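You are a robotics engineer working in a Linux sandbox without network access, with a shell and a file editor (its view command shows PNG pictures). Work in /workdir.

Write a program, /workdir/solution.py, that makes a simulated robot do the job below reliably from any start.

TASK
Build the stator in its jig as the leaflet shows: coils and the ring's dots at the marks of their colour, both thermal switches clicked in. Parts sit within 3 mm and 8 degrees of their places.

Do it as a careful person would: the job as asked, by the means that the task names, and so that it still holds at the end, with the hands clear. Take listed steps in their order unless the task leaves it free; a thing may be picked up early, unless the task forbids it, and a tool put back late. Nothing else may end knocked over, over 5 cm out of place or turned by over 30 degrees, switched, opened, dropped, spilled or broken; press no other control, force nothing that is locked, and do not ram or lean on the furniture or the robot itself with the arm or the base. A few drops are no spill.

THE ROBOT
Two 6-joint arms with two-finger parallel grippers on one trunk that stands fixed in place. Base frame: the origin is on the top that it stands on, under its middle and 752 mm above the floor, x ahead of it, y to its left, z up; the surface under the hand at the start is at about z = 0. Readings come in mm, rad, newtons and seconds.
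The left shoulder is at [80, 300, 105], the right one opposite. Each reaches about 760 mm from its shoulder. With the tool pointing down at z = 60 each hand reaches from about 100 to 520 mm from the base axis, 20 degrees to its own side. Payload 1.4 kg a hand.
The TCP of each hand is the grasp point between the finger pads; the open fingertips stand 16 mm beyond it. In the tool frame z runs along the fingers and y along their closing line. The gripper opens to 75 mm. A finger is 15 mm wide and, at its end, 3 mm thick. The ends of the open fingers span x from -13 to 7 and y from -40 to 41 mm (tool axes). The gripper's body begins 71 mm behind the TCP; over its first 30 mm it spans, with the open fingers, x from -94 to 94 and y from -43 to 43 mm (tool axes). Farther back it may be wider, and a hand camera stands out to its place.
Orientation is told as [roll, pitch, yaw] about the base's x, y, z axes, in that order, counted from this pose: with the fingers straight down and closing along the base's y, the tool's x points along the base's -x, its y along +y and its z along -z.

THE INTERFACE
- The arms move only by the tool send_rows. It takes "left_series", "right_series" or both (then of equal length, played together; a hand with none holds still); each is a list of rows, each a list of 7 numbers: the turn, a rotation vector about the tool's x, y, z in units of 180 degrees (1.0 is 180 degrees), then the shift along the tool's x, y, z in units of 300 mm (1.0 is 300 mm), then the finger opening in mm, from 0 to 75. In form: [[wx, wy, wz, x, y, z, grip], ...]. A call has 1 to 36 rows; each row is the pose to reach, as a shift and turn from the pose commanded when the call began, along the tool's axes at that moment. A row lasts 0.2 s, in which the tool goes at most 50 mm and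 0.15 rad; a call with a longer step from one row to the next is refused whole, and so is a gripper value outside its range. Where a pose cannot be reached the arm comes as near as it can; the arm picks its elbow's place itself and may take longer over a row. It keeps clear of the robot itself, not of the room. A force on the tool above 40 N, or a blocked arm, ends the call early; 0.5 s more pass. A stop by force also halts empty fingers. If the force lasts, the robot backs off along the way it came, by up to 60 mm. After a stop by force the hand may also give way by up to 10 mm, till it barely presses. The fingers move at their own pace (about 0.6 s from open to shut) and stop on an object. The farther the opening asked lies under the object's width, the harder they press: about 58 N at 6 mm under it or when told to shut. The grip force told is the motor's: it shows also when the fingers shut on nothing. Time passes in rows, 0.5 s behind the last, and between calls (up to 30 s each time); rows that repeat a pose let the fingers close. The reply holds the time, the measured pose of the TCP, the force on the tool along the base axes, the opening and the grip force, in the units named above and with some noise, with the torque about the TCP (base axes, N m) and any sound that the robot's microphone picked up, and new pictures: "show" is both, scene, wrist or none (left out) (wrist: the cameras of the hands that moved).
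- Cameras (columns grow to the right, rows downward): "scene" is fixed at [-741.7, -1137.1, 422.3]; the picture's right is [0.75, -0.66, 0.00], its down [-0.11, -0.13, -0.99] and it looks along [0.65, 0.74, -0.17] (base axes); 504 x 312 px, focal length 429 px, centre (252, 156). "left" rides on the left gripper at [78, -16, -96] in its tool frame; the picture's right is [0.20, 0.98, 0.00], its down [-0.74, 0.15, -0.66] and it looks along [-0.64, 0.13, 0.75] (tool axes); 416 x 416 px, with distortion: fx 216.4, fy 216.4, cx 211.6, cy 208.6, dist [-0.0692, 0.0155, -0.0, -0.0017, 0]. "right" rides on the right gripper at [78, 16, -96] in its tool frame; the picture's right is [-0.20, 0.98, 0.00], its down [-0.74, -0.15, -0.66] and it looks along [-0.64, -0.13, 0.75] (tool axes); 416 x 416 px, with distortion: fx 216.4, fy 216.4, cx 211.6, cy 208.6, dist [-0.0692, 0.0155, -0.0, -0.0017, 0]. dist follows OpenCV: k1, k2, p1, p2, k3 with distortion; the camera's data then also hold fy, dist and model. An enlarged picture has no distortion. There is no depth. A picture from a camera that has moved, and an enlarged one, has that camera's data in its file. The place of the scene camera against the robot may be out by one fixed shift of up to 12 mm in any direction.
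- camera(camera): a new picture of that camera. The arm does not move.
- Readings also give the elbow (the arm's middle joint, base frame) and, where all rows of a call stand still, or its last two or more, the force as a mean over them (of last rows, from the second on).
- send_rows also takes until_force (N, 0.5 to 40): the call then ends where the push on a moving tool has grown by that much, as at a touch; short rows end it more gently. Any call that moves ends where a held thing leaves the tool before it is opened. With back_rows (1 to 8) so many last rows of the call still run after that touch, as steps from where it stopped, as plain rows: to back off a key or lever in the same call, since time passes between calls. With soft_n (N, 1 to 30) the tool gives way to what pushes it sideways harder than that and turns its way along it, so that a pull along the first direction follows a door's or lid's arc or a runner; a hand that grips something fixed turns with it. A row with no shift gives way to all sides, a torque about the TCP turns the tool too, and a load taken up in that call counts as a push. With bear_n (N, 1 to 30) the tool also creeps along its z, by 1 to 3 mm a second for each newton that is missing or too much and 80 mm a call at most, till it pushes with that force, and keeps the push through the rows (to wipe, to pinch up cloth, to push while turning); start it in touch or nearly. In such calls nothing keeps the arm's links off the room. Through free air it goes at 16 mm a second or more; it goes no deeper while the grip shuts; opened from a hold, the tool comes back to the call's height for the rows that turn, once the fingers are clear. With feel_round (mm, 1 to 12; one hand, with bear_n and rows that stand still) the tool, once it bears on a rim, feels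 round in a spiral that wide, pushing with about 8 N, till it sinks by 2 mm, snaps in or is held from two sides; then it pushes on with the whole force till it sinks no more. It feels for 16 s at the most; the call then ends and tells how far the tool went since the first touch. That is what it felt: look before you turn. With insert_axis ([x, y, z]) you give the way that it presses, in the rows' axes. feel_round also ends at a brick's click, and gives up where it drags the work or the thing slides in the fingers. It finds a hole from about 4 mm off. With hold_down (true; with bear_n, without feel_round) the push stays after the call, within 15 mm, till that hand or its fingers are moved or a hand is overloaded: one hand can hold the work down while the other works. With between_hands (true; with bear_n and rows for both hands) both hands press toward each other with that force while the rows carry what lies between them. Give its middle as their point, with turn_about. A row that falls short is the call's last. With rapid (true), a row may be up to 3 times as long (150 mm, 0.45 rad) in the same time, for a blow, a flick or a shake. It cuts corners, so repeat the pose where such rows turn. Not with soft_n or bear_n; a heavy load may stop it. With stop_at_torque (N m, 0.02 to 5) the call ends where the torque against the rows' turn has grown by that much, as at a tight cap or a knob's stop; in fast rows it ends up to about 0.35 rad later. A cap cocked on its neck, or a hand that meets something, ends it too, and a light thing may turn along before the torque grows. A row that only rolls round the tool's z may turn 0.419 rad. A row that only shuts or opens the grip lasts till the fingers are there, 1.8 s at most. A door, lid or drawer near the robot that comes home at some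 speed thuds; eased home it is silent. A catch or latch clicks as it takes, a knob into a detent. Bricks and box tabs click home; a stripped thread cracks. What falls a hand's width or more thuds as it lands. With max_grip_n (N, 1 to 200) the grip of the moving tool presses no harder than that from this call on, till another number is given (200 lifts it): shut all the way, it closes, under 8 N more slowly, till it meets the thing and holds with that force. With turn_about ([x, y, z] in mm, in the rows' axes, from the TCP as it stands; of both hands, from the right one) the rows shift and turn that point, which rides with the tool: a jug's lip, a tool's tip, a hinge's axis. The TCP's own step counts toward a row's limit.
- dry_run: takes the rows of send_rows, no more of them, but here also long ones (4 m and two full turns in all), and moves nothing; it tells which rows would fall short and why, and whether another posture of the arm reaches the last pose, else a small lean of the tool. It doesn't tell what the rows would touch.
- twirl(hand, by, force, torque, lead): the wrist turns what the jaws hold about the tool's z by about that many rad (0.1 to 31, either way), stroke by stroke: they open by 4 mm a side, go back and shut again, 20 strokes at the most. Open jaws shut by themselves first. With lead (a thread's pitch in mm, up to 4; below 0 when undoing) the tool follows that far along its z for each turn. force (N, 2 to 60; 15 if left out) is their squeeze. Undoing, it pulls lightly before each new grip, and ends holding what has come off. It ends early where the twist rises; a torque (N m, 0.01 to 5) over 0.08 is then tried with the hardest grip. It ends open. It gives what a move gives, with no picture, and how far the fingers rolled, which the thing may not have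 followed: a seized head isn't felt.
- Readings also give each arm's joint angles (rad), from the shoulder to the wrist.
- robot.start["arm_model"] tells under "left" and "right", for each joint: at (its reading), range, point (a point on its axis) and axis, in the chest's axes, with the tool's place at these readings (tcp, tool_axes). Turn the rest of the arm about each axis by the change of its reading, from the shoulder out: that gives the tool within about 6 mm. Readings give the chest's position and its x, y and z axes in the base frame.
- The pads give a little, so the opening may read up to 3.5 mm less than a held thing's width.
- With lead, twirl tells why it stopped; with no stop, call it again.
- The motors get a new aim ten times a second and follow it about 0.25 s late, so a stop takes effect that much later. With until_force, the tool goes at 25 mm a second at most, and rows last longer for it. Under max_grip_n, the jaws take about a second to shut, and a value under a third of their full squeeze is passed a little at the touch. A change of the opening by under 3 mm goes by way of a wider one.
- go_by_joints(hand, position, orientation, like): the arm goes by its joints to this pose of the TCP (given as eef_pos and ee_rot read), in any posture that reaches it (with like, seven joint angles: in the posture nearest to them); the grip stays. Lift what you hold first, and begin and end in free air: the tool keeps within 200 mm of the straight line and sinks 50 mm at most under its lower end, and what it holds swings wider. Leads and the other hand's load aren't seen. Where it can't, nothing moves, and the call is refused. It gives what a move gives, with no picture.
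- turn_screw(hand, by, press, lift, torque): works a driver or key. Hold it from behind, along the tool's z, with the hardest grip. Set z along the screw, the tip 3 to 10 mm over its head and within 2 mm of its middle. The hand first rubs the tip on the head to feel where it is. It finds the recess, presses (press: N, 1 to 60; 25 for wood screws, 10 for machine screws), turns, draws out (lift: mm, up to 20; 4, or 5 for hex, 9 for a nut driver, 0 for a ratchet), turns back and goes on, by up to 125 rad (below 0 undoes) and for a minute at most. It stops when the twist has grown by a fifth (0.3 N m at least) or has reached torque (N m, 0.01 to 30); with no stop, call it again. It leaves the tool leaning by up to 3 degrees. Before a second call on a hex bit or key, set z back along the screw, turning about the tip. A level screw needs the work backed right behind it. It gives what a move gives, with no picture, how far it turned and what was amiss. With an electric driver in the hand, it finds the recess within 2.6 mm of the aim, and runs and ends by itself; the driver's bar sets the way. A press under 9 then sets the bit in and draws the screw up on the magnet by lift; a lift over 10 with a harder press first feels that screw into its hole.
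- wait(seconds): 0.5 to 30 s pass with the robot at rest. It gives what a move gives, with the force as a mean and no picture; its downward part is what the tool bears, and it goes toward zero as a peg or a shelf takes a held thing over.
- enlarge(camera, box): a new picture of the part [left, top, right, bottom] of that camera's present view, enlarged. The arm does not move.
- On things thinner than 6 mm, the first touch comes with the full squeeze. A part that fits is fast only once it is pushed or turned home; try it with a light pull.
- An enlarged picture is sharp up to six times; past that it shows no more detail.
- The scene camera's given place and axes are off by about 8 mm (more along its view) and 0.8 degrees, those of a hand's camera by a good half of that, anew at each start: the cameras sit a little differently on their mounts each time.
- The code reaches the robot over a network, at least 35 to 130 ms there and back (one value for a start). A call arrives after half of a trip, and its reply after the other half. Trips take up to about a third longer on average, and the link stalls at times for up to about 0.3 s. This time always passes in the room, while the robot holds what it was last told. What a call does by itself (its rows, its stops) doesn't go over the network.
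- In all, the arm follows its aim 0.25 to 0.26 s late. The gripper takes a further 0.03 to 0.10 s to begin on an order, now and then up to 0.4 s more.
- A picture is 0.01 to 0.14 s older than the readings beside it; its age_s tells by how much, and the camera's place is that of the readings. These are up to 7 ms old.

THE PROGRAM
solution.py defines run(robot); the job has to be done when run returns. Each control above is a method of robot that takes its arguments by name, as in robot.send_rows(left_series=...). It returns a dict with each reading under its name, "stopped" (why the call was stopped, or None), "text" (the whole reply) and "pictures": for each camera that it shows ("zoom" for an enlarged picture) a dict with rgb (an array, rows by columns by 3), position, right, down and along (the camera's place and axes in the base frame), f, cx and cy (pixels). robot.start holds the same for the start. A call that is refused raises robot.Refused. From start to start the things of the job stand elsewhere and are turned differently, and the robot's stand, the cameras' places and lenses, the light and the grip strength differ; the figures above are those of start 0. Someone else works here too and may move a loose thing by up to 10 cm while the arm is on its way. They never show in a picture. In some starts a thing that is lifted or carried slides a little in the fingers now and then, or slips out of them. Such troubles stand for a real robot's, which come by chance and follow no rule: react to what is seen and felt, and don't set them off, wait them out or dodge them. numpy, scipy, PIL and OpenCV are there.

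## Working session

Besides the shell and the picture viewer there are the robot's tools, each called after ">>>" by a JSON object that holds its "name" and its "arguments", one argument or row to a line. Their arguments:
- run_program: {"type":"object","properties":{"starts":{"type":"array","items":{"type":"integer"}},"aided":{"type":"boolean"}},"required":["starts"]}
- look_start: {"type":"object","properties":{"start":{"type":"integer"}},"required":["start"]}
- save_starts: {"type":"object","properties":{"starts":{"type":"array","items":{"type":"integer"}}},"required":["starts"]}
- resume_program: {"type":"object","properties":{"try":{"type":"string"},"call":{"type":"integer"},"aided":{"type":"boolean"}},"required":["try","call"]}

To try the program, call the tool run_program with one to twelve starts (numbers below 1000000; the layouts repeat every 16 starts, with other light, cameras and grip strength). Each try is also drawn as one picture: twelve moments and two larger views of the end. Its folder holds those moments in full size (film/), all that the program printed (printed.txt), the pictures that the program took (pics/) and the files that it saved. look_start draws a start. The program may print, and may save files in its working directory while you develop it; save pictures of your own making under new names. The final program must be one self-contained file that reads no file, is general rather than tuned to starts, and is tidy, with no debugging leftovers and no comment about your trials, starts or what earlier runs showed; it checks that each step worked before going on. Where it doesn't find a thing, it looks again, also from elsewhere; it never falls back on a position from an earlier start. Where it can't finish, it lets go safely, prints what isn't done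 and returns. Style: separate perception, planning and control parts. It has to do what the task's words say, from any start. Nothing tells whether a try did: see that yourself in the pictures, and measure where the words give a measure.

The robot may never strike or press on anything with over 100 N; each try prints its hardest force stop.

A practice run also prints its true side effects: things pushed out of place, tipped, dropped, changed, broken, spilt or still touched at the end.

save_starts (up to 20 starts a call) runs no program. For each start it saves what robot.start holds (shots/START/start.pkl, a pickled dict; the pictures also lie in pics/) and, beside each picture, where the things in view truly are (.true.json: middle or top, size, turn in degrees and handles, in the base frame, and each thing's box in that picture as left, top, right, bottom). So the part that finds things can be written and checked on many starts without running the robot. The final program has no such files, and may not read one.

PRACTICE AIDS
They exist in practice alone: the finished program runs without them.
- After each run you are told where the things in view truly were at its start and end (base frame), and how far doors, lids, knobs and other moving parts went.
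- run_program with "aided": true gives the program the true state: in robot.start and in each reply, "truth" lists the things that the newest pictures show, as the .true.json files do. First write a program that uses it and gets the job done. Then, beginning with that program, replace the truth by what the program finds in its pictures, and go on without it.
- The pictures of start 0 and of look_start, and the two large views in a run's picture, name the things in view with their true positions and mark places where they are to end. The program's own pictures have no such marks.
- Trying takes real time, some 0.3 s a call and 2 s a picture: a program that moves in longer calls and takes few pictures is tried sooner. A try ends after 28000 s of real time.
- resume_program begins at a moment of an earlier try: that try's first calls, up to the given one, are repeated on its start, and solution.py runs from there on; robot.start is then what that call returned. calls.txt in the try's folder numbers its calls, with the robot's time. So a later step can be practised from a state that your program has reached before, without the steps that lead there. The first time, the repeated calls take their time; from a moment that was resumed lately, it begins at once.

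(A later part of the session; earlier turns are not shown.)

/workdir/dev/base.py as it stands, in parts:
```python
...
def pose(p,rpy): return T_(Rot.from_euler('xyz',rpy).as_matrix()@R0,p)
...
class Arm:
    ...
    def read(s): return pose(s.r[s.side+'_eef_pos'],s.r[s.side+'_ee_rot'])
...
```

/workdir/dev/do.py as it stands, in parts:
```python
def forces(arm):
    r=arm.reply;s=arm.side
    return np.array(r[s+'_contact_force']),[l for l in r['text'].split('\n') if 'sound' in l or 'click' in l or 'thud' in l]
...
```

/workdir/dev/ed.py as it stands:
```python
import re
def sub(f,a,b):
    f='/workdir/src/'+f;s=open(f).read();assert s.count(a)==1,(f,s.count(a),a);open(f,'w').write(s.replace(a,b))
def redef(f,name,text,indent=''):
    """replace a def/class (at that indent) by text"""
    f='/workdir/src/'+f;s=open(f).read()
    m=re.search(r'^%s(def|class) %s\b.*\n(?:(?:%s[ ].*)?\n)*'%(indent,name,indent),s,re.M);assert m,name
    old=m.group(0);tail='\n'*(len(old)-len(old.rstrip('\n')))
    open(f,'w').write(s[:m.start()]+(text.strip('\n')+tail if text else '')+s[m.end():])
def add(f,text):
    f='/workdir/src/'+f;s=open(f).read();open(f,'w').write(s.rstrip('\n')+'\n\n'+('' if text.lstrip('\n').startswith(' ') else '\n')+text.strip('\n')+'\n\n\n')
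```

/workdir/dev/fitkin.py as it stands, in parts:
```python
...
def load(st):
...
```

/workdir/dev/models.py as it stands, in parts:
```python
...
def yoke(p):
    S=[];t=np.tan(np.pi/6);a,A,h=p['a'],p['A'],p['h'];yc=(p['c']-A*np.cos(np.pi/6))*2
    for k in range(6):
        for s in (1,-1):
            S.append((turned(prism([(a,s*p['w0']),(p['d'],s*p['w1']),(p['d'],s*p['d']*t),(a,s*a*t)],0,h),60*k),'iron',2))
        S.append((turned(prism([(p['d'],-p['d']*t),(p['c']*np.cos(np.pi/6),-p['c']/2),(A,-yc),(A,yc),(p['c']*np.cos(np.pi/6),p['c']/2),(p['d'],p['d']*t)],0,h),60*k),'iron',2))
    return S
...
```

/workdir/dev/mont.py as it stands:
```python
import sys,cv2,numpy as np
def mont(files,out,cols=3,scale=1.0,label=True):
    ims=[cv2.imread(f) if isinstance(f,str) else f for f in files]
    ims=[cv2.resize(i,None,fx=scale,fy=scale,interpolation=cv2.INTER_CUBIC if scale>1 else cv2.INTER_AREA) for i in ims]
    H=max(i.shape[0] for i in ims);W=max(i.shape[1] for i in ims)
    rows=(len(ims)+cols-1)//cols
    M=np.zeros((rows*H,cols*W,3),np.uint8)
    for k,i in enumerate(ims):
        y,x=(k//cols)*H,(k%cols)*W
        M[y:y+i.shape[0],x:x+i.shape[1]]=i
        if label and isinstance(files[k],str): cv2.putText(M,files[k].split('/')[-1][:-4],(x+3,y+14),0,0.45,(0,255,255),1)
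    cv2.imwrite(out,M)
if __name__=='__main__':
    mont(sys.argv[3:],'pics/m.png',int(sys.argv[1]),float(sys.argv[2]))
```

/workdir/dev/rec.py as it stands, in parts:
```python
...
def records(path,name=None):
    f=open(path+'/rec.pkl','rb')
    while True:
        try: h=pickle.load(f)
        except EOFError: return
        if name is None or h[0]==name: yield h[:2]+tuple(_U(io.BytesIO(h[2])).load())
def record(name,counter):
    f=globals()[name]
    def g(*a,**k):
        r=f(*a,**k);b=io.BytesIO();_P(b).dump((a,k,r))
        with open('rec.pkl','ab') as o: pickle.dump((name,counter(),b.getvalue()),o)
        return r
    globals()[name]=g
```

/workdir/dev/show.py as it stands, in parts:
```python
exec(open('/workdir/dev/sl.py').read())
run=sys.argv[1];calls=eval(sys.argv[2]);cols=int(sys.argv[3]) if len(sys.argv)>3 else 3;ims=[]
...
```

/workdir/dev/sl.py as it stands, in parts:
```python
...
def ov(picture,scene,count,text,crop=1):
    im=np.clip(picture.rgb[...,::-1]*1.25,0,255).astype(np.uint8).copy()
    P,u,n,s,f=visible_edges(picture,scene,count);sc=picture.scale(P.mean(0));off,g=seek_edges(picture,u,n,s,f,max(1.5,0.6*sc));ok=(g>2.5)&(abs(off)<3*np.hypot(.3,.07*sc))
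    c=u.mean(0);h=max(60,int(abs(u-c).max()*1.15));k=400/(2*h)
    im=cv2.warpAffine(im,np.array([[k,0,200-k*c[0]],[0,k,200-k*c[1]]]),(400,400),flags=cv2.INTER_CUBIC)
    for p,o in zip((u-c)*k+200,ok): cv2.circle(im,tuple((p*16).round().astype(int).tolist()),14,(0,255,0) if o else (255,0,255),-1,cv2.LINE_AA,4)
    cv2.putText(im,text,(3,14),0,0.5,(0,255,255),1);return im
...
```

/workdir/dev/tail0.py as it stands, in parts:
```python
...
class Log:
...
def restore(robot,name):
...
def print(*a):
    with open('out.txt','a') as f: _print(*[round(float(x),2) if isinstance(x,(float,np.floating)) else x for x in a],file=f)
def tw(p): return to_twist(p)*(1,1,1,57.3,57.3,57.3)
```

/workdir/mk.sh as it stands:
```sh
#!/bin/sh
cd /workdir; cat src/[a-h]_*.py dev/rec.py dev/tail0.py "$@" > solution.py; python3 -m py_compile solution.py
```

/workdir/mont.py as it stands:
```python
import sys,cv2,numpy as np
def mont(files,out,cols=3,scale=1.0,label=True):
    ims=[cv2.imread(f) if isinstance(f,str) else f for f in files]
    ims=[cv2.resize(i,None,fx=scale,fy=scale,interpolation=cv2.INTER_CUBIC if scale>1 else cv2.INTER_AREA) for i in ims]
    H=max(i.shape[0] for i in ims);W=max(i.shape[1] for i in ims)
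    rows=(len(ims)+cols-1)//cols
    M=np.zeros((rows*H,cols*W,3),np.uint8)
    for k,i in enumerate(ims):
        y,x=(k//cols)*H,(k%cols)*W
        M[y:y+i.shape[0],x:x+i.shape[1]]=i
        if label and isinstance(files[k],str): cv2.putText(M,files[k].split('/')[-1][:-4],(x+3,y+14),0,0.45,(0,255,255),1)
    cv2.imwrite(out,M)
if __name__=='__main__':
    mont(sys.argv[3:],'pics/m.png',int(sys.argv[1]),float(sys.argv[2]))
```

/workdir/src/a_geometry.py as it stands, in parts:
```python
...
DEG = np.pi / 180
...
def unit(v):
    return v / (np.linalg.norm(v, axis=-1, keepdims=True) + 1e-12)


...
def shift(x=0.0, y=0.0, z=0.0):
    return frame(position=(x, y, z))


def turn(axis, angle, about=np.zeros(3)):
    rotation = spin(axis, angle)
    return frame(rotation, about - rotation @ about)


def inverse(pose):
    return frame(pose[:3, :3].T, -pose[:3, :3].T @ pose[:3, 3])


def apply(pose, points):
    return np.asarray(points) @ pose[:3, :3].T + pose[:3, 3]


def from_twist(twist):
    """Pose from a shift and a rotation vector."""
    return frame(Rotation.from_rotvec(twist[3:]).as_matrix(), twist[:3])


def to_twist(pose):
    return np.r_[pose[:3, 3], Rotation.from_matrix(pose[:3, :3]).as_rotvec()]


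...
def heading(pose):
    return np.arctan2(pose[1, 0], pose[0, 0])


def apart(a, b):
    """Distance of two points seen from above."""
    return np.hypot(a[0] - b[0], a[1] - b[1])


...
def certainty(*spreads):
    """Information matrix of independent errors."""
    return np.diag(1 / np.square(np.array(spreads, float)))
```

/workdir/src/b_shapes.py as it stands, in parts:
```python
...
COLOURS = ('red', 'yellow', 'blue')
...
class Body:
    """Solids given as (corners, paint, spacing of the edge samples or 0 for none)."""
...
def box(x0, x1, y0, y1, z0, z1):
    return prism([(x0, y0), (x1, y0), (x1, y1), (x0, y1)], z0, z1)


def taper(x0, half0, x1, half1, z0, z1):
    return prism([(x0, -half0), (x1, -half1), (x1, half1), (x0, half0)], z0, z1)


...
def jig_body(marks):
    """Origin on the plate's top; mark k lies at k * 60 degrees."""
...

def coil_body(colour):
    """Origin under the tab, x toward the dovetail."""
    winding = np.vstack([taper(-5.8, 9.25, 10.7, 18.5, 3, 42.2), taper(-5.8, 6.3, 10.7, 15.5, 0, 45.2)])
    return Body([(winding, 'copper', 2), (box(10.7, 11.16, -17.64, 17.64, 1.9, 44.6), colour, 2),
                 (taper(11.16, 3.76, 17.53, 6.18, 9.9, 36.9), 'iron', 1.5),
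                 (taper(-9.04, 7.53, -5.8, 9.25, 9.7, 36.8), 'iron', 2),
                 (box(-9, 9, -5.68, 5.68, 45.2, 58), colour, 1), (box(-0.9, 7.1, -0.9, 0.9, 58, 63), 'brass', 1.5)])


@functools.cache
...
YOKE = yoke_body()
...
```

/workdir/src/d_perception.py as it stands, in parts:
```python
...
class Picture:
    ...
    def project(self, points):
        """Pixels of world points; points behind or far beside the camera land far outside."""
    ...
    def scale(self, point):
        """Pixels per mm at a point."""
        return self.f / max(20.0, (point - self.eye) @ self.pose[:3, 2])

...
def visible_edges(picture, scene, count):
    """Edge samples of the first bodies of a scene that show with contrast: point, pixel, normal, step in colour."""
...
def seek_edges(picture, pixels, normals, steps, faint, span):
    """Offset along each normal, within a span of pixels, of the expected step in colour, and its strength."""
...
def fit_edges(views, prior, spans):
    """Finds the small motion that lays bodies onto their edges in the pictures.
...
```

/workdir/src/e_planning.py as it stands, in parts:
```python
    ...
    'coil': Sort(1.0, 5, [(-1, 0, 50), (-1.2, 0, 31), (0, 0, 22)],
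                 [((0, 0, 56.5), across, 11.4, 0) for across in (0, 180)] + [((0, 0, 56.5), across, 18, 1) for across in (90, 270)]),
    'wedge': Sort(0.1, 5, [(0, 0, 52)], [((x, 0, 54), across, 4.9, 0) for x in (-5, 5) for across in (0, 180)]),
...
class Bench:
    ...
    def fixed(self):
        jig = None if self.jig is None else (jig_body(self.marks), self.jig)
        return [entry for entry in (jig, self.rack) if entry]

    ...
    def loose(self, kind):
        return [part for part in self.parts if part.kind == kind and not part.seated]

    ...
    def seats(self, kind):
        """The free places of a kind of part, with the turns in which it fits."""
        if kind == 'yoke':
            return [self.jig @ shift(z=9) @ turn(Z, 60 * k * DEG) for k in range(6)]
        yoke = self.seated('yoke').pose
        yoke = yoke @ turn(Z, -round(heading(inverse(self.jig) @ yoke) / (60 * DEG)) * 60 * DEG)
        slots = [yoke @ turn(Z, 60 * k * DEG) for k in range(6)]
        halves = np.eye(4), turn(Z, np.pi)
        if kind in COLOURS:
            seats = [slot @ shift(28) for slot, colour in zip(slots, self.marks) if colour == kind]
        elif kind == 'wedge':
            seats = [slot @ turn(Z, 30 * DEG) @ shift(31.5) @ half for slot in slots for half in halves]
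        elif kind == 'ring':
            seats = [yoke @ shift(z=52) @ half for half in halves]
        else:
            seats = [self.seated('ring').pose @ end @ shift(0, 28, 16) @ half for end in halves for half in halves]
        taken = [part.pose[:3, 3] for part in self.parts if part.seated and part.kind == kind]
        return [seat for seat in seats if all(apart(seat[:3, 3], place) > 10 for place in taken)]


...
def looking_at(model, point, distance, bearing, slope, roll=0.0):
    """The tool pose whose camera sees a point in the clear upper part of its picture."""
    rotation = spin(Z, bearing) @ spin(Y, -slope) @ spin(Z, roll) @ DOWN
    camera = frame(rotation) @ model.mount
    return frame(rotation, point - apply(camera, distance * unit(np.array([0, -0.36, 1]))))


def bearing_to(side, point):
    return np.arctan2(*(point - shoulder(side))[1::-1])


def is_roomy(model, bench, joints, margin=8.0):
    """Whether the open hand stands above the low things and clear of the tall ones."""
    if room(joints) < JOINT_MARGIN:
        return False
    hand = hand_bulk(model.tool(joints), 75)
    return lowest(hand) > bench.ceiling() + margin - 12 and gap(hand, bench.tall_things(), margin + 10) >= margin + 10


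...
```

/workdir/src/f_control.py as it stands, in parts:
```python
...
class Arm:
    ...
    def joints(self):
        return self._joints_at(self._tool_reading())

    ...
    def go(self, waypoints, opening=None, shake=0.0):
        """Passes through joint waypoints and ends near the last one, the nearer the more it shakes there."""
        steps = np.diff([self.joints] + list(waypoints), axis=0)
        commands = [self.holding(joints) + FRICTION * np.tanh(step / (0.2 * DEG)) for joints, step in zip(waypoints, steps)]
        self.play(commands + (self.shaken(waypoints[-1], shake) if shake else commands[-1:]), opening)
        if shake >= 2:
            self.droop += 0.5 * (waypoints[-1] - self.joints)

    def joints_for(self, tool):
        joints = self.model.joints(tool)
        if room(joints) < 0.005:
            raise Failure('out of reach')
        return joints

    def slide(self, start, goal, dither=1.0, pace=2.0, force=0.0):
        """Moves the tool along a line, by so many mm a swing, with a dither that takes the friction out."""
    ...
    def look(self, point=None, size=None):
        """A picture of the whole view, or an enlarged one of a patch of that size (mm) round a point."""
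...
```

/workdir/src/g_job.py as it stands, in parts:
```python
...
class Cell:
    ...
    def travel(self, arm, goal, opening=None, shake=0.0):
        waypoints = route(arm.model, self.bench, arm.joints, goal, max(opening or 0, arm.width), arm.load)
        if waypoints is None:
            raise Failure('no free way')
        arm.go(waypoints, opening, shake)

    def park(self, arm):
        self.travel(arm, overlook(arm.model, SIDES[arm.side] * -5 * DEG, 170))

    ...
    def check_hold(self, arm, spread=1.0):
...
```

View /workdir/pics/m.png

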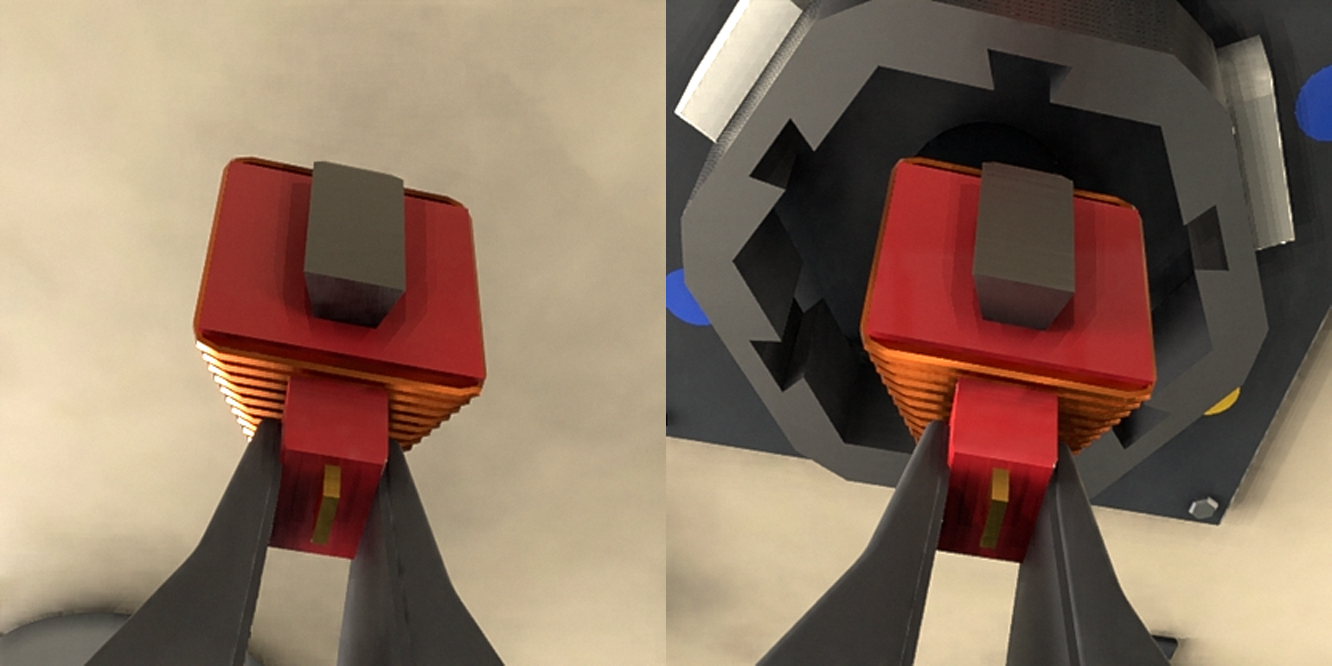

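```bash
cd /workdir && cat > dev/x5.py <<'EOF'
def snap(picture,part): return None
def run(robot):
    robot=Log(robot);robot.n=104
    record('snap',lambda:robot.n)
    cell=restore(robot,'/workdir/runs/013_start0/state104.pkl');b=cell.bench
    for side,kinds in (('left',('red','yellow')),('right',('switch','wedge'))):
        arm=cell.arms[side]
        for kind in kinds:
          for part in b.loose(kind)[:1 if kind=='wedge' else 2]:
            c=part.centre;n=0
            for az,slope,dist in ((-100,0.1,175),(-50,0.55,200),(-25,-0.2,175),(0,0.8,230),(25,0.1,175),(50,0.6,200),(100,0.1,175)):
                tool=looking_at(arm.model,c,dist,bearing_to(side,c)+az*DEG,slope)
                for up in (0,15,30,45):
                    q=arm.model.joints(shift(z=up)@tool)
                    if is_roomy(arm.model,b,q,4):
                        try: cell.travel(arm,q,75)
                        except Failure: break
                        snap(arm.look(c,2*part.body.radius+14),part);n+=1;break
            print(kind,n)
        cell.park(arm)
EOF
./mk.sh dev/x5.py
```

```text
(no output)
```

>>> {"name": "resume_program", "arguments": {
  "try": "runs/013_start0",
  "call": 104
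}}

```text
start 0: the program crashed; ended at 180 s after 30 calls; force stops 0; side effects: none; picture: runs/020_start0/film.png
truly, at the start (base frame, mm): stator yoke middle [411.0, 198.0, 14.0], turned -94.0 degrees; red coil middle [177.0, 90.0, 32.0], turned 35.0 degrees; slot wedge middle [400.0, -130.0, 33.0], turned 0.0 degrees; yellow coil middle [402.0, 425.0, 32.0], turned 76.0 degrees; slot wedge middle [400.0, -166.0, 33.0], turned 0.0 degrees; blue coil middle [204.0, 248.0, 32.0], turned 138.0 degrees; slot wedge middle [400.0, -202.0, 33.0], turned 0.0 degrees; red coil middle [397.0, 333.0, 32.0], turned -31.0 degrees; slot wedge middle [400.0, -238.0, 33.0], turned 0.0 degrees; yellow coil middle [280.0, 263.0, 32.0], turned -1.0 degrees; slot wedge middle [400.0, -274.0, 33.0], turned 0.0 degrees; blue coil middle [330.0, 326.0, 32.0], turned 78.0 degrees; slot wedge middle [400.0, -310.0, 33.0], turned 0.0 degrees; link ring middle [188.0, -112.0, 12.0], turned -120.0 degrees; thermal switch middle [293.0, -284.0, 12.0], turned 45.0 degrees; wire spool middle [700.0, -420.0, 50.0], turned -82.0 degrees
truly, at the end (base frame, mm): stator yoke middle [411.0, 198.0, 14.0], turned -94.0 degrees; red coil middle [177.0, 90.0, 32.0], turned 35.0 degrees; slot wedge middle [400.0, -130.0, 33.0], turned 0.0 degrees; yellow coil middle [402.0, 425.0, 32.0], turned 76.0 degrees; slot wedge middle [400.0, -166.0, 33.0], turned 0.0 degrees; blue coil middle [204.0, 248.0, 32.0], turned 138.0 degrees; slot wedge middle [400.0, -202.0, 33.0], turned 0.0 degrees; red coil middle [397.0, 333.0, 32.0], turned -31.0 degrees; slot wedge middle [400.0, -238.0, 33.0], turned 0.0 degrees; yellow coil middle [280.0, 263.0, 32.0], turned -1.0 degrees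; slot wedge middle [400.0, -274.0, 33.0], turned 0.0 degrees; blue coil middle [330.0, 326.0, 32.0], turned 78.0 degrees; slot wedge middle [400.0, -310.0, 33.0], turned 0.0 degrees; link ring middle [188.0, -112.0, 12.0], turned -120.0 degrees; thermal switch middle [288.0, -163.0, 12.0], turned -88.0 degrees; thermal switch middle [293.0, -284.0, 12.0], turned 45.0 degrees
Traceback (most recent call last):
  File "solution.py", line 1473, in run
    cell.park(arm)
    ~~~~~~~~~^^^^^
  File "solution.py", line 1231, in park
    self.travel(arm, overlook(arm.model, SIDES[arm.side] * -5 * DEG, 170))
    ~~~~~~~~~~~^^^^^^^^^^^^^^^^^^^^^^^^^^^^^^^^^^^^^^^^^^^^^^^^^^^^^^^^^^^
  File "solution.py", line 1227, in travel
    raise Failure('no free way')
<run_path>.Failure: no free way
```

```bash
cd /workdir && cat runs/020_start0/out.txt; cat > /tmp/t.py <<'EOF'
exec(open('/workdir/dev/sl.py').read())
ims=[]
for name,n,a,k,r in records('/workdir/runs/020_start0','snap'):
    p,part=a
    if part.kind in COLOURS:
        e=apply(inverse(part.pose),p.eye)-part.body.centre
        im=np.clip(p.rgb[...,::-1]*1.4,0,255).astype(np.uint8).copy();cv2.putText(im,'%d az%d el%d'%(n,np.arctan2(e[1],e[0])/DEG,np.arcsin(unit(e)[2])/DEG),(3,20),0,0.7,(255,0,0),2);ims.append(im)
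mont(ims,'/workdir/pics/m.png',6,0.62)
EOF
python3 /tmp/t.py
```

```text
red 6
red 7
yellow 2
yellow 0
```

View /workdir/pics/m.png

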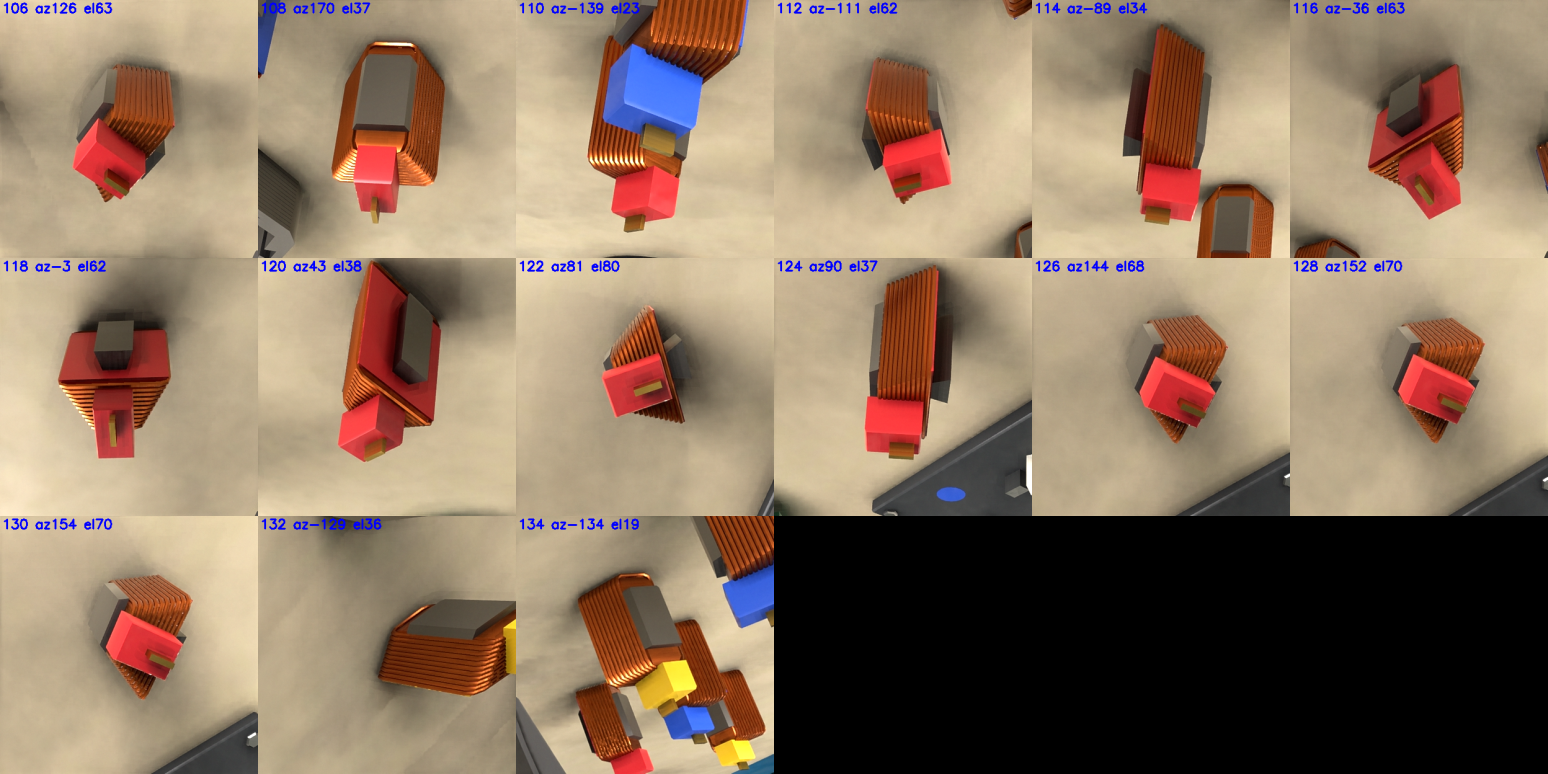

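```bash
cd /workdir && cat > dev/pf2.py <<'EOF'
exec(open('/workdir/dev/sl.py').read())
from scipy.spatial import cKDTree
def pfit2(views,make,p,fixed=(),spans=(3,2,1.2,1,.8,.7,.6,.5,.5,.5,.4,.4),free_after=3,psig=1.5,osig=(20,20,.5,.002,.002,.3)):
    """views: (picture,object key,pose,others,view sigma)"""
    p=dict(p);p0=dict(p);keys=[k for k in p if k not in fixed];nk=len(keys);objs={v[1]:v[2].copy() for v in views};oi={k:i for i,k in enumerate(objs)}
    X=np.zeros((len(views),6));n=nk+6*len(objs)+6*len(views)
    for it,span in enumerate(spans):
        S=make(p);B=Body(S);C=B.corners
        # each sample as a mix of two corners
        pairs=[]
        base=np.cumsum([0]+[len(s[0]) for s in S])
        def mix(pt,t):
            d=C-pt;al=d@t;off=np.linalg.norm(d-al[:,None]*t,axis=1);ok=off<1e-5
            for b0,b1 in zip(base,base[1:]):
                idx=[i for i in range(b0,b1) if ok[i]]
                if len(idx)>=2 and al[idx].min()<0<al[idx].max():
                    i,j=idx[al[idx].argmin()],idx[al[idx].argmax()];return i,j,-al[i]/(al[j]-al[i])
        M=np.array([mix(a,t) for a,t in zip(B.points,B.tangents)]);I,J,w=M[:,0].astype(int),M[:,1].astype(int),M[:,2:]
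        dP=[]
        for k in keys: q=dict(p);q[k]+=0.01;d=(np.vstack([s[0] for s in make(q)])-C)/0.01;dP.append(d[I]*(1-w)+d[J]*w)
        dP=np.array(dP);tree=cKDTree(B.points);A=[];b=[];W=[];SC=[]
        for i,(pic,key,_,others,sig) in enumerate(views):
            T=objs[key]@from_twist(X[i]);P,u,nn,st,fa=visible_edges(pic,[(B,T)]+others,1)
            if len(P)<8: continue
            sc=pic.scale(P.mean(0));off,g=seek_edges(pic,u,nn,st,fa,max(1.5,span*sc));L=apply(inverse(T),P);idx=tree.query(L)[1]
            gr=np.stack([((pic.project(P+0.01*ax)-u)*nn).sum(1)/0.01 for ax in T[:3,:3].T],1)
            Jt=np.c_[gr,np.cross(L,gr)];a=np.zeros((len(P),n));a[:,:nk]=np.einsum('knc,nc->nk',dP[:,idx],gr)
            o=nk+6*oi[key];a[:,o:o+6]=Jt;o=nk+6*len(objs)+6*i;a[:,o:o+6]=Jt
            A.append(a/sc);b.append(off/sc);W.append(np.minimum(g/12,1)*np.where(fa,.4,1))
        A=np.vstack(A);b=np.concatenate(b);W=np.concatenate(W)/0.25**2;x=np.zeros(n)
        pr=np.r_[np.full(nk,1/(0.01 if it<free_after else psig)),np.tile(1/np.array(osig),len(objs)),np.concatenate([1/np.array(v[4]) for v in views])]
        x0=np.r_[[p[k]-p0[k] for k in keys],np.concatenate([[0,0,T[2,3],*(to_twist(turn(Z,-heading(T))@T)[3:5]),0] for T in objs.values()]),X.ravel()]
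        for c in (2,3,4,5,5):
            ww=W/(1+((b-A@x)*c/span)**2);H=(A*ww[:,None]).T@A+np.diag(pr**2);x=np.linalg.solve(H,(A*ww[:,None]).T@b-pr**2*x0)
        for k,d in zip(keys,x): p[k]+=d
        for k in objs: objs[k]=objs[k]@from_twist(x[nk+6*oi[k]:][:6])
        X+=x[nk+6*len(objs):].reshape(-1,6)
    sd=np.sqrt(np.diag(np.linalg.inv(H)))
    print('res',np.median(abs(b-A@x)[W>4]).round(3),'X sd',X.std(0)*(1,1,1,57,57,57));print(' '.join(f'{k}={p[k]:.2f}({s:.2f})' for k,s in zip(keys,sd)))
    B=Body(make(p))
    return p,[(v[0],[(B,objs[v[1]]@from_twist(x))]+v[3]) for v,x in zip(views,X)]
EOF
cat > /tmp/t.py <<'EOF'
exec(open('/workdir/dev/pf2.py').read())
def loop(x,h,z0,z1,r,s): return [(x,sg*y,z) for sg in (1,-1) for y,z in ((h,z0+s),(h-r,z0),(h,z1-s),(h-r,z1))]
def coil(p):
    W=np.array(loop(p['c0'],p['cy0'],p['a0'],p['b0'],p['r0'],p['r0'])+loop(p['c1'],p['cy1'],p['a0'],p['b0'],p['r0'],p['r0']))
    F=np.array(loop(p['c1'],p['fw'],p['fz0'],p['fz1'],1,1)+loop(p['f1'],p['fw'],p['fz0'],p['fz1'],1,1))
    return [(W,'copper',2),(F,'red',2),(taper(p['f1'],p['dw0'],p['d1'],p['dw1'],p['z0'],p['z1']),'iron',1.5),
      (taper(p['s0'],p['sw0'],p['c0'],p['sw1'],p['sz0'],p['sz1']),'iron',2),(box(-p['tl'],p['tl'],-p['tw'],p['tw'],p['tz'],p['th']),'red',1),(box(p['bb0'],p['bb1'],-p['bw'],p['bw'],p['th'],p['bh']),'brass',1.5)]
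P0=dict(c0=-5.8,cy0=9.25,a0=0,b0=45.2,r0=3,c1=10,cy1=18.5,fw=17.6,fz0=1.9,fz1=44,f1=11.16,dw0=3.76,d1=17.5,dw1=6.18,z0=9.9,z1=36.9,s0=-9,sw0=7.5,sw1=9.25,sz0=9.7,sz1=36.8,tl=9,tw=5.68,tz=45.3,th=58,bb0=-.9,bb1=7.1,bw=.9,bh=63)
views=[];best={}
for name,n,a,k,r in records('/workdir/runs/020_start0','snap'):
    p,part=a
    if part.kind=='red' and n!=110:
        key=round(part.pose[0,3]);pose=shift(z=-part.pose[2,3])@part.pose
        if key<200: pose=shift(175.5,81.5)@turn(Z,33*DEG)
        views.append((p,key,pose,p.hand,(.7,.7,.5,.002,.002,.003)))
for name,n,a,k,r in records('/workdir/runs/019_start0','fit_edges'):
    p,origin,movers,others=a[0][0]
    if n in (140,144): views.append((p,179,shift(175.5,81.5)@turn(Z,33*DEG),p.hand,(.7,.7,.5,.002,.002,.003)))
print([v[1] for v in views])
p,out=pfit2(views,coil,P0,spans=(5,4,3,2,1.2,1,.8,.7,.6,.5,.5,.5,.4,.4),free_after=4)
mont([ov(pic,sc,1,'') for pic,sc in out[:12]],'/workdir/pics/m.png',4,1)
EOF
python3 /tmp/t.py
```

```text
[408, 408, 408, 408, 408, 179, 179, 179, 179, 179, 179, 179, 179, 179]
res 0.059 X sd [0.42 0.65 0.29 0.03 0.04 0.04]
c0=-5.96(0.04) cy0=9.29(0.04) a0=-0.58(0.37) b0=45.89(0.32) r0=3.38(0.11) c1=10.30(0.03) cy1=18.27(0.04) fw=17.41(0.05) fz0=4.08(0.37) fz1=45.87(0.32) f1=11.14(0.04) dw0=3.90(0.06) d1=17.39(0.05) dw1=6.23(0.04) z0=10.25(0.39) z1=36.89(0.33) s0=-8.99(0.04) sw0=7.60(0.05) sw1=9.30(0.04) sz0=9.06(0.37) sz1=36.89(0.34) tl=8.96(0.03) tw=5.96(0.02) tz=44.47(0.33) th=57.48(0.31) bb0=-1.00(0.06) bb1=6.96(0.06) bw=0.89(0.03) bh=62.92(0.32)
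```

View /workdir/pics/m.png

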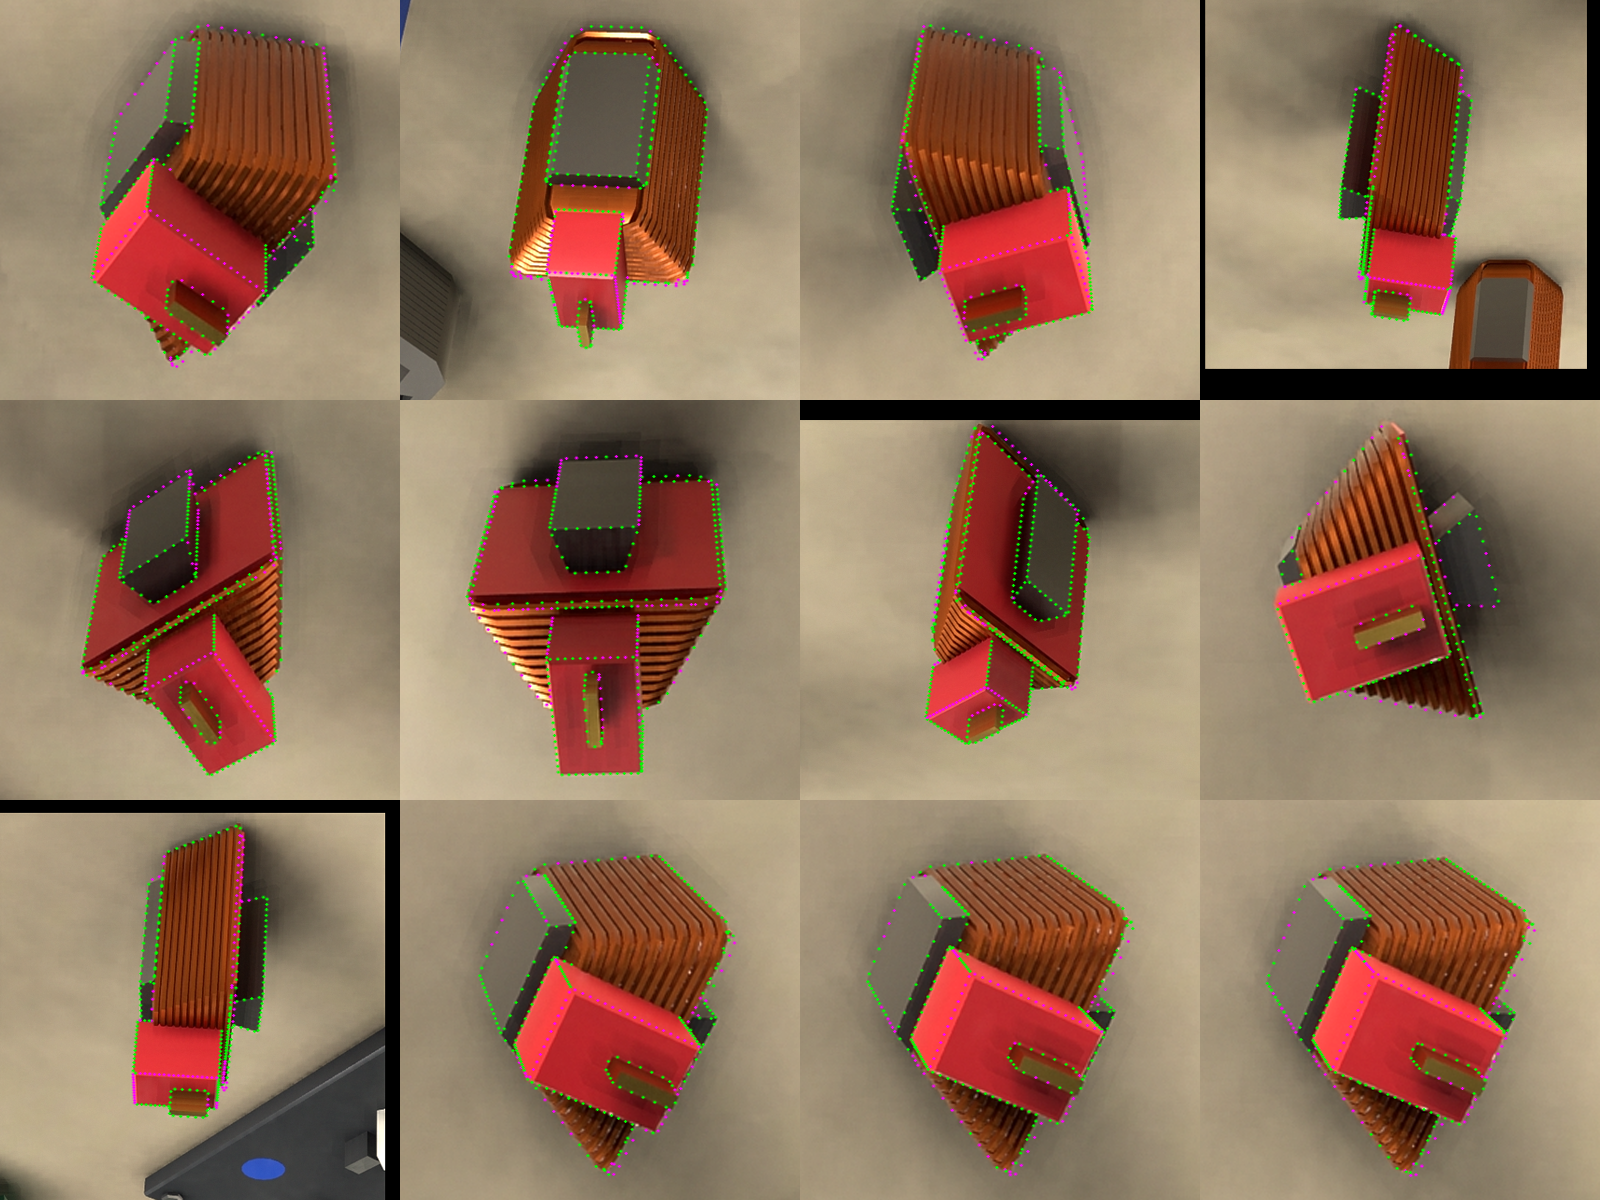

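```bash
cd /workdir && python3 - <<'EOF'
s=open('/tmp/t.py').read()
s=s.replace("(taper(p['f1'],p['dw0'],p['d1'],p['dw1'],p['z0'],p['z1']),'iron',1.5),","(taper(p['f1'],p['dw0'],p['d1'],p['dw1'],p['z0'],p['z1']),'iron',1.5),(np.vstack([taper(p['f1'],p['dw0'],p['d1'],p['dw1'],p['z0'],p['z0'])[:4],taper(p['f1'],p['dw0']-p['ky'],p['d1']-p['kx'],p['dw1']-p['ky']-p['kx']*(p['dw1']-p['dw0'])/(p['d1']-p['f1']),p['kz'],p['kz'])[:4]]),'iron',1.5),")
s=s.replace("fz0=1.9,fz1=44","fz0=3.5,fz1=42.5,kx=1,ky=1,kz=9").replace("b0=45.2","b0=46").replace("z0=9.9,","z0=11,").replace("c1=10,","c1=10.3,").replace("tw=5.68","tw=5.9")
s=s.replace("free_after=4)","free_after=5,fixed=('a0','bh'))").replace("out[:12]","[out[k] for k in (3,4,5,6,7,8,12,13)]").replace("4,1)","4,1)")
open('/tmp/t.py','w').write(s)
EOF
python3 /tmp/t.py
```

```text
[408, 408, 408, 408, 408, 179, 179, 179, 179, 179, 179, 179, 179, 179]
res 0.063 X sd [0.41 0.65 0.28 0.04 0.04 0.05]
c0=-5.93(0.04) cy0=9.27(0.04) b0=45.99(0.13) r0=3.07(0.11) c1=10.39(0.04) cy1=18.22(0.03) fw=17.37(0.05) fz0=4.51(0.18) fz1=41.95(0.12) kx=1.00(1.50) ky=1.00(1.50) kz=9.00(1.50) f1=11.23(0.04) dw0=3.91(0.06) d1=17.40(0.05) dw1=6.23(0.04) z0=9.42(0.16) z1=37.14(0.09) s0=-8.97(0.04) sw0=7.60(0.05) sw1=9.28(0.04) sz0=9.40(0.15) sz1=37.11(0.13) tl=8.96(0.02) tw=5.96(0.02) tz=44.72(0.12) th=57.66(0.08) bb0=-1.00(0.06) bb1=6.94(0.07) bw=0.90(0.03)
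```

View /workdir/pics/m.png

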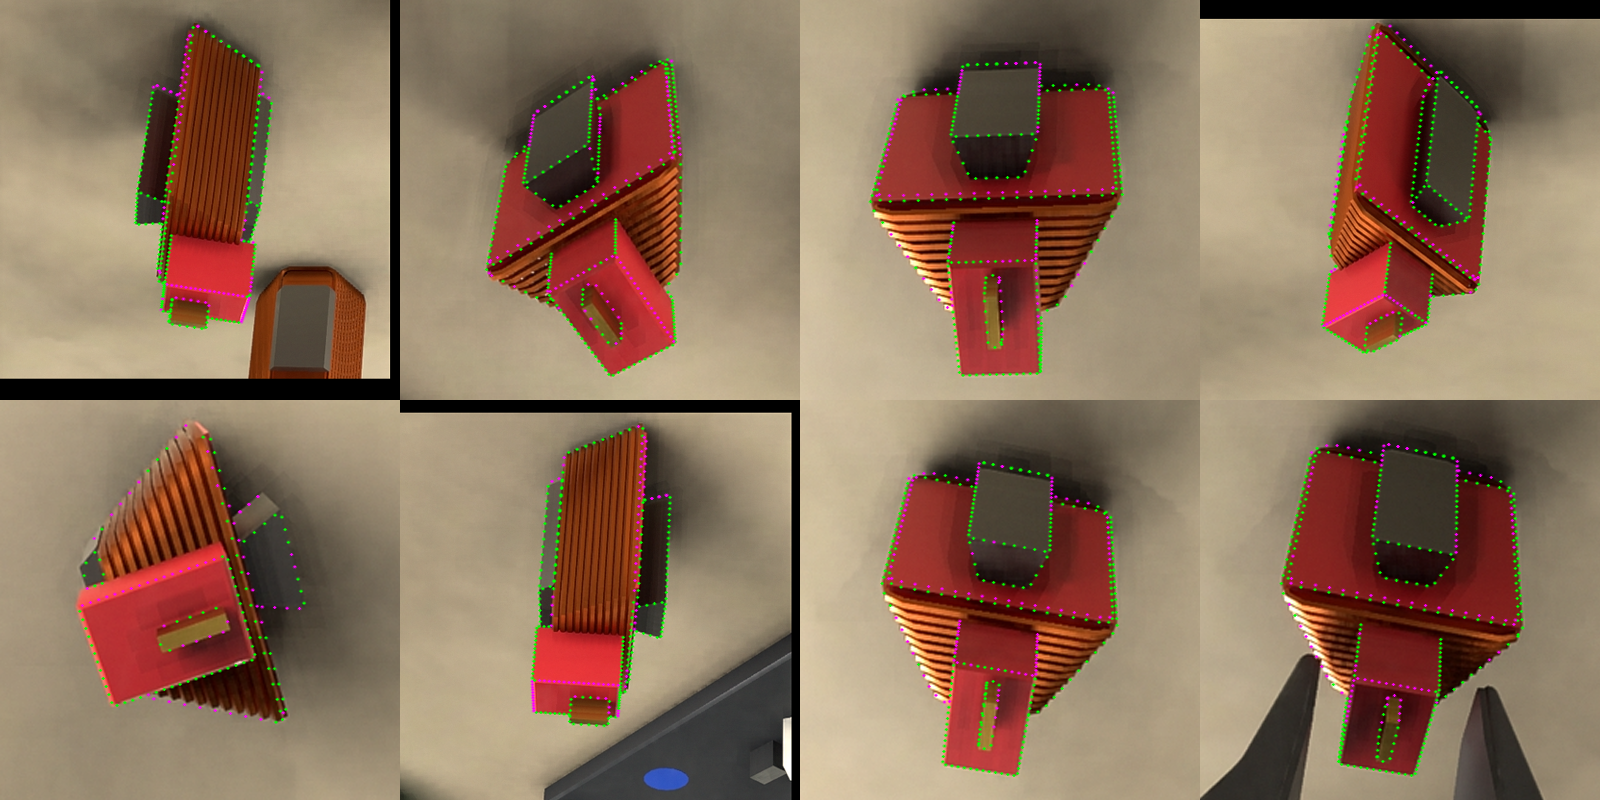

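```bash
cd /workdir && python3 - <<'EOF'
exec(open('/workdir/dev/ed.py').read())
redef('b_shapes.py','coil_body','''
def coil_body(colour):
    """Origin under the tab, x toward the dovetail."""
    winding = np.vstack([taper(-5.95, 9.27, 10.4, 18.22, 3.1, 42.9), taper(-5.95, 6.17, 10.4, 15.12, 0, 46)])
    return Body([(winding, 'copper', 2), (box(11, 11.2, -17.37, 17.37, 4, 42.2), colour, 4),
                 (taper(11.2, 3.9, 17.4, 6.23, 9.4, 37.1), 'iron', 1.5),
                 (taper(-8.97, 7.6, -5.95, 9.27, 9.4, 37.1), 'iron', 2),
                 (box(-8.96, 8.96, -5.96, 5.96, 44.8, 57.7), colour, 1), (box(-1, 6.95, -0.9, 0.9, 57.7, 63), 'brass', 1.5)])
''')
sub('e_planning.py',"across, 11.4, 0)","across, 12, 0)")
EOF
cat > /tmp/t.py <<'EOF'
exec(open('/workdir/dev/sl.py').read())
for run in ('018_start0','019_start0'):
  k=0
  for name,n,a,kw,r in records('/workdir/runs/'+run,'fit_edges'):
    p,origin,movers,others=a[0][0]
    if len(movers)==2:
        k+=1
        if k%3!=1: continue
        o=origin@r[0];yk=movers[1][1]
        m,_,s=fit_edges([(p,o,movers[:1],[(YOKE,o@yk)]+others)],certainty(2,2,1,.003,.003,.01),(2,1,.6,.6));o=o@m
        y=shift(z=9)@turn(Z,heading(yk))
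        m2,_,s2=fit_edges([(p,o@shift(z=9),[(YOKE,turn(Z,heading(yk)))],[(movers[0][0],o)]+others)],certainty(2,2,2,1e-4,1e-4,.02),(2,1,.6,.6))
        print(n,round(s,2),tw(inverse(origin)@o),round(s2,2),tw(m2),tw(inverse(y)@yk))
    if len(movers)==1 and movers[0][0].radius<60 and run=='019_start0':
        pr=a[1];m,_,s=fit_edges(a[0],pr,a[2]);print('coil',n,round(r[2],2),round(s,2),tw(m))
EOF
python3 /tmp/t.py
```

```text
136 1.0 [ 0.09  0.36 -0.25  0.13  0.09 -0.04] 0.92 [ 0.83 -0.04 -0.25  0.   -0.    0.15] [ 0.  0.  0.  0.  0. -0.]
154 1.0 [ 0.93 -0.68 -0.18  0.1   0.25  0.25] 0.78 [ 0.66 -0.07 -0.44  0.   -0.    0.23] [-0.17  0.1   0.18  0.23  0.2  -0.  ]
160 1.0 [ 1.   -0.85  0.08  0.08  0.3   0.25] 0.78 [ 0.67 -0.06 -0.43  0.   -0.    0.23] [-0.17  0.1   0.18  0.23  0.2  -0.  ]
165 1.0 [ 0.19 -0.24  0.19  0.06  0.26  0.05] 0.72 [ 0.68 -0.06 -0.44  0.   -0.    0.24] [-0.17  0.1   0.18  0.23  0.2  -0.  ]
171 1.0 [ 0.12  0.15 -0.03  0.12  0.25  0.11] 0.76 [ 0.68 -0.06 -0.42  0.   -0.    0.23] [-0.17  0.1   0.18  0.23  0.2  -0.  ]
176 1.0 [ 0.53 -0.41  0.36  0.06  0.29  0.19] 0.77 [ 0.67 -0.09 -0.46  0.   -0.    0.22] [-0.17  0.1   0.18  0.23  0.2  -0.  ]
182 1.0 [-0.    0.23  0.05  0.1   0.22  0.07] 0.76 [ 0.71 -0.08 -0.39  0.   -0.    0.21] [-0.17  0.1   0.18  0.23  0.2  -0.  ]
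coil 140 0.56 0.7 [ 0.8   4.9  -3.83  0.2   0.3   2.19]
coil 142 0.6 0.71 [ 0.38  0.25  1.05  0.22 -0.03  0.08]
coil 144 0.62 0.75 [-0.29  0.24  0.82  0.01 -0.08  0.45]
coil 147 0.6 0.66 [ 0.37  0.01 -0.72  0.67  0.72 -0.57]
coil 149 0.51 0.7 [ 0.41 -0.23 -1.28 -0.04  0.76  0.21]
150 1.0 [ 0.16 -0.32 -0.05  0.05  0.27  0.11] 0.77 [ 0.57 -0.1  -0.45  0.   -0.    0.32] [-0.17  0.1   0.18  0.23  0.2  -0.  ]
156 1.0 [-0.   -0.41 -0.08 -0.04  0.32  0.07] 0.77 [ 0.54 -0.09 -0.47  0.   -0.    0.31] [-0.17  0.1   0.18  0.23  0.2  -0.  ]
162 1.0 [-0.21 -0.26 -0.01  0.    0.33  0.15] 0.79 [ 0.55 -0.1  -0.46  0.   -0.    0.33] [-0.17  0.1   0.18  0.23  0.2  -0.  ]
```

```bash
cd /workdir && python3 - <<'EOF'
exec(open('/workdir/dev/ed.py').read())
redef('g_job.py','register','''
    def register(self, arm, guide=None):
        """Looks at the jig and corrects the pose of a part that is seated in it.

        Returns the motion from the world as known to the world as this view has it, and the tool's pose.
        """
        bench, picture = self.bench, arm.look(self.bench.jig[:3, 3], 200)
        held = arm.load and arm.load[0]
        others = picture.hand + ([(held.body, picture.tool @ arm.load[1])] if held else [])
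        seated = [part for part in bench.parts if part.seated and part is not held]
        view = picture, bench.jig, [(jig_body(bench.marks), np.eye(4))], others + [(part.body, part.pose) for part in seated]
        motion, _, share = fit_edges([view], certainty(2, 2, 1, .003, .003, .01), (3, 1.5, 0.8, 0.6))
        world = bench.jig @ motion @ inverse(bench.jig)
        if guide:
            others += [(body, world @ pose) for body, pose in bench.fixed() + [(part.body, part.pose) for part in seated if part is not guide]]
            view = picture, world @ guide.pose, [(guide.body, np.eye(4))], others
            motion, _, share = fit_edges([view], certainty(1, 1, .2, 1e-4, 1e-4, .02), (1.5, 0.8, 0.6))
            guide.pose = guide.pose @ motion
        return world, picture.tool
''','    ')
sub('e_planning.py',"shift(z=9) @ turn(Z, 60","shift(z=8.6) @ turn(Z, 60")
EOF
cat > dev/x4.py <<'EOF'
def run(robot):
    robot=Log(robot);robot.n=162
    record('fit_edges',lambda:robot.n)
    cell=restore(robot,'/workdir/runs/019_start0/state162.pkl');b=cell.bench;arm=cell.arms['left'];yoke=b.seated('yoke')
    yoke.pose=shift(*yoke.pose[:2,3],16.6)@turn(Z,heading(yoke.pose))
    cell.check_hold(arm);cell.register(arm,yoke);cell.register(arm,yoke)
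    def state(tag):
        w,tool=cell.register(arm,yoke);seat=w@min(b.seats('red'),key=lambda s:apart(s[:3,3],tool[:3,3]))
        print(tag,tw(inverse(seat)@tool@arm.load[1]),forces(arm)[0]);return seat
    seat=state('start');at=shift(-1,0,40);H=lambda:inverse(arm.load[1])
    for dx,dy in ((0,0),(0,1),(0,-1),(0,2),(0,-2),(0,3),(0,-3),(-1.5,0),(1.5,0),(0,0),(0,0),(0,0)):
        print('--',dx,dy)
        arm.slide(seat@at@H(),seat@shift(-1.5,dy,23)@H(),pace=6);seat=state('low')
        arm.go([arm.joints_for(seat@shift(dx,dy,22)@H())],shake=1.6);seat=state('above')
        arm.slide(seat@shift(dx,dy,22)@H(),seat@shift(dx,dy,10)@H(),pace=2);seat=state('slid')
        at=shift(-0.5,0,25)
        arm.go([arm.joints_for(seat@shift(0,0,z)@H()) for z in (15,20,25)])
    cell.check_hold(arm)
EOF
./mk.sh dev/do.py dev/x4.py
```

```text
(no output)
```

>>> {"name": "resume_program", "arguments": {
  "try": "runs/019_start0",
  "call": 162
}}

```text
start 0: the program ran to its end; ended at 486 s after 89 calls; force stops 0; side effects: ss coil is still touched; picture: runs/021_start0/film.png
truly, at the start (base frame, mm): stator yoke middle [411.0, 198.0, 14.0], turned -94.0 degrees; red coil middle [177.0, 90.0, 32.0], turned 35.0 degrees; slot wedge middle [400.0, -130.0, 33.0], turned 0.0 degrees; yellow coil middle [402.0, 425.0, 32.0], turned 76.0 degrees; slot wedge middle [400.0, -166.0, 33.0], turned 0.0 degrees; blue coil middle [204.0, 248.0, 32.0], turned 138.0 degrees; slot wedge middle [400.0, -202.0, 33.0], turned 0.0 degrees; red coil middle [397.0, 333.0, 32.0], turned -31.0 degrees; slot wedge middle [400.0, -238.0, 33.0], turned 0.0 degrees; yellow coil middle [280.0, 263.0, 32.0], turned -1.0 degrees; slot wedge middle [400.0, -274.0,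 33.0], turned 0.0 degrees; blue coil middle [330.0, 326.0, 32.0], turned 78.0 degrees; slot wedge middle [400.0, -310.0, 33.0], turned 0.0 degrees; link ring middle [188.0, -112.0, 12.0], turned -120.0 degrees; thermal switch middle [293.0, -284.0, 12.0], turned 45.0 degrees; wire spool middle [700.0, -420.0, 50.0], turned -82.0 degrees
truly, at the end (base frame, mm): stator yoke middle [330.0, 41.0, 31.0], turned -150.0 degrees; red coil middle [332.0, 73.0, 78.0], turned 90.0 degrees; slot wedge middle [400.0, -130.0, 33.0], turned 0.0 degrees; yellow coil middle [402.0, 425.0, 32.0], turned 76.0 degrees; slot wedge middle [400.0, -166.0, 33.0], turned 0.0 degrees; blue coil middle [204.0, 248.0, 32.0], turned 138.0 degrees; slot wedge middle [400.0, -202.0, 33.0], turned 0.0 degrees; red coil middle [397.0, 333.0, 32.0], turned -31.0 degrees; slot wedge middle [400.0, -238.0, 33.0], turned 0.0 degrees; yellow coil middle [280.0, 263.0, 32.0], turned -1.0 degrees; slot wedge middle [400.0, -274.0, 33.0], turned 0.0 degrees; blue coil middle [330.0, 326.0, 32.0], turned 78.0 degrees; slot wedge middle [400.0, -310.0, 33.0], turned 0.0 degrees; link ring middle [188.0, -112.0, 12.0], turned -120.0 degrees; thermal switch middle [288.0, -163.0, 12.0], turned -88.0 degrees; thermal switch middle [293.0, -284.0, 12.0], turned 45.0 degrees
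```

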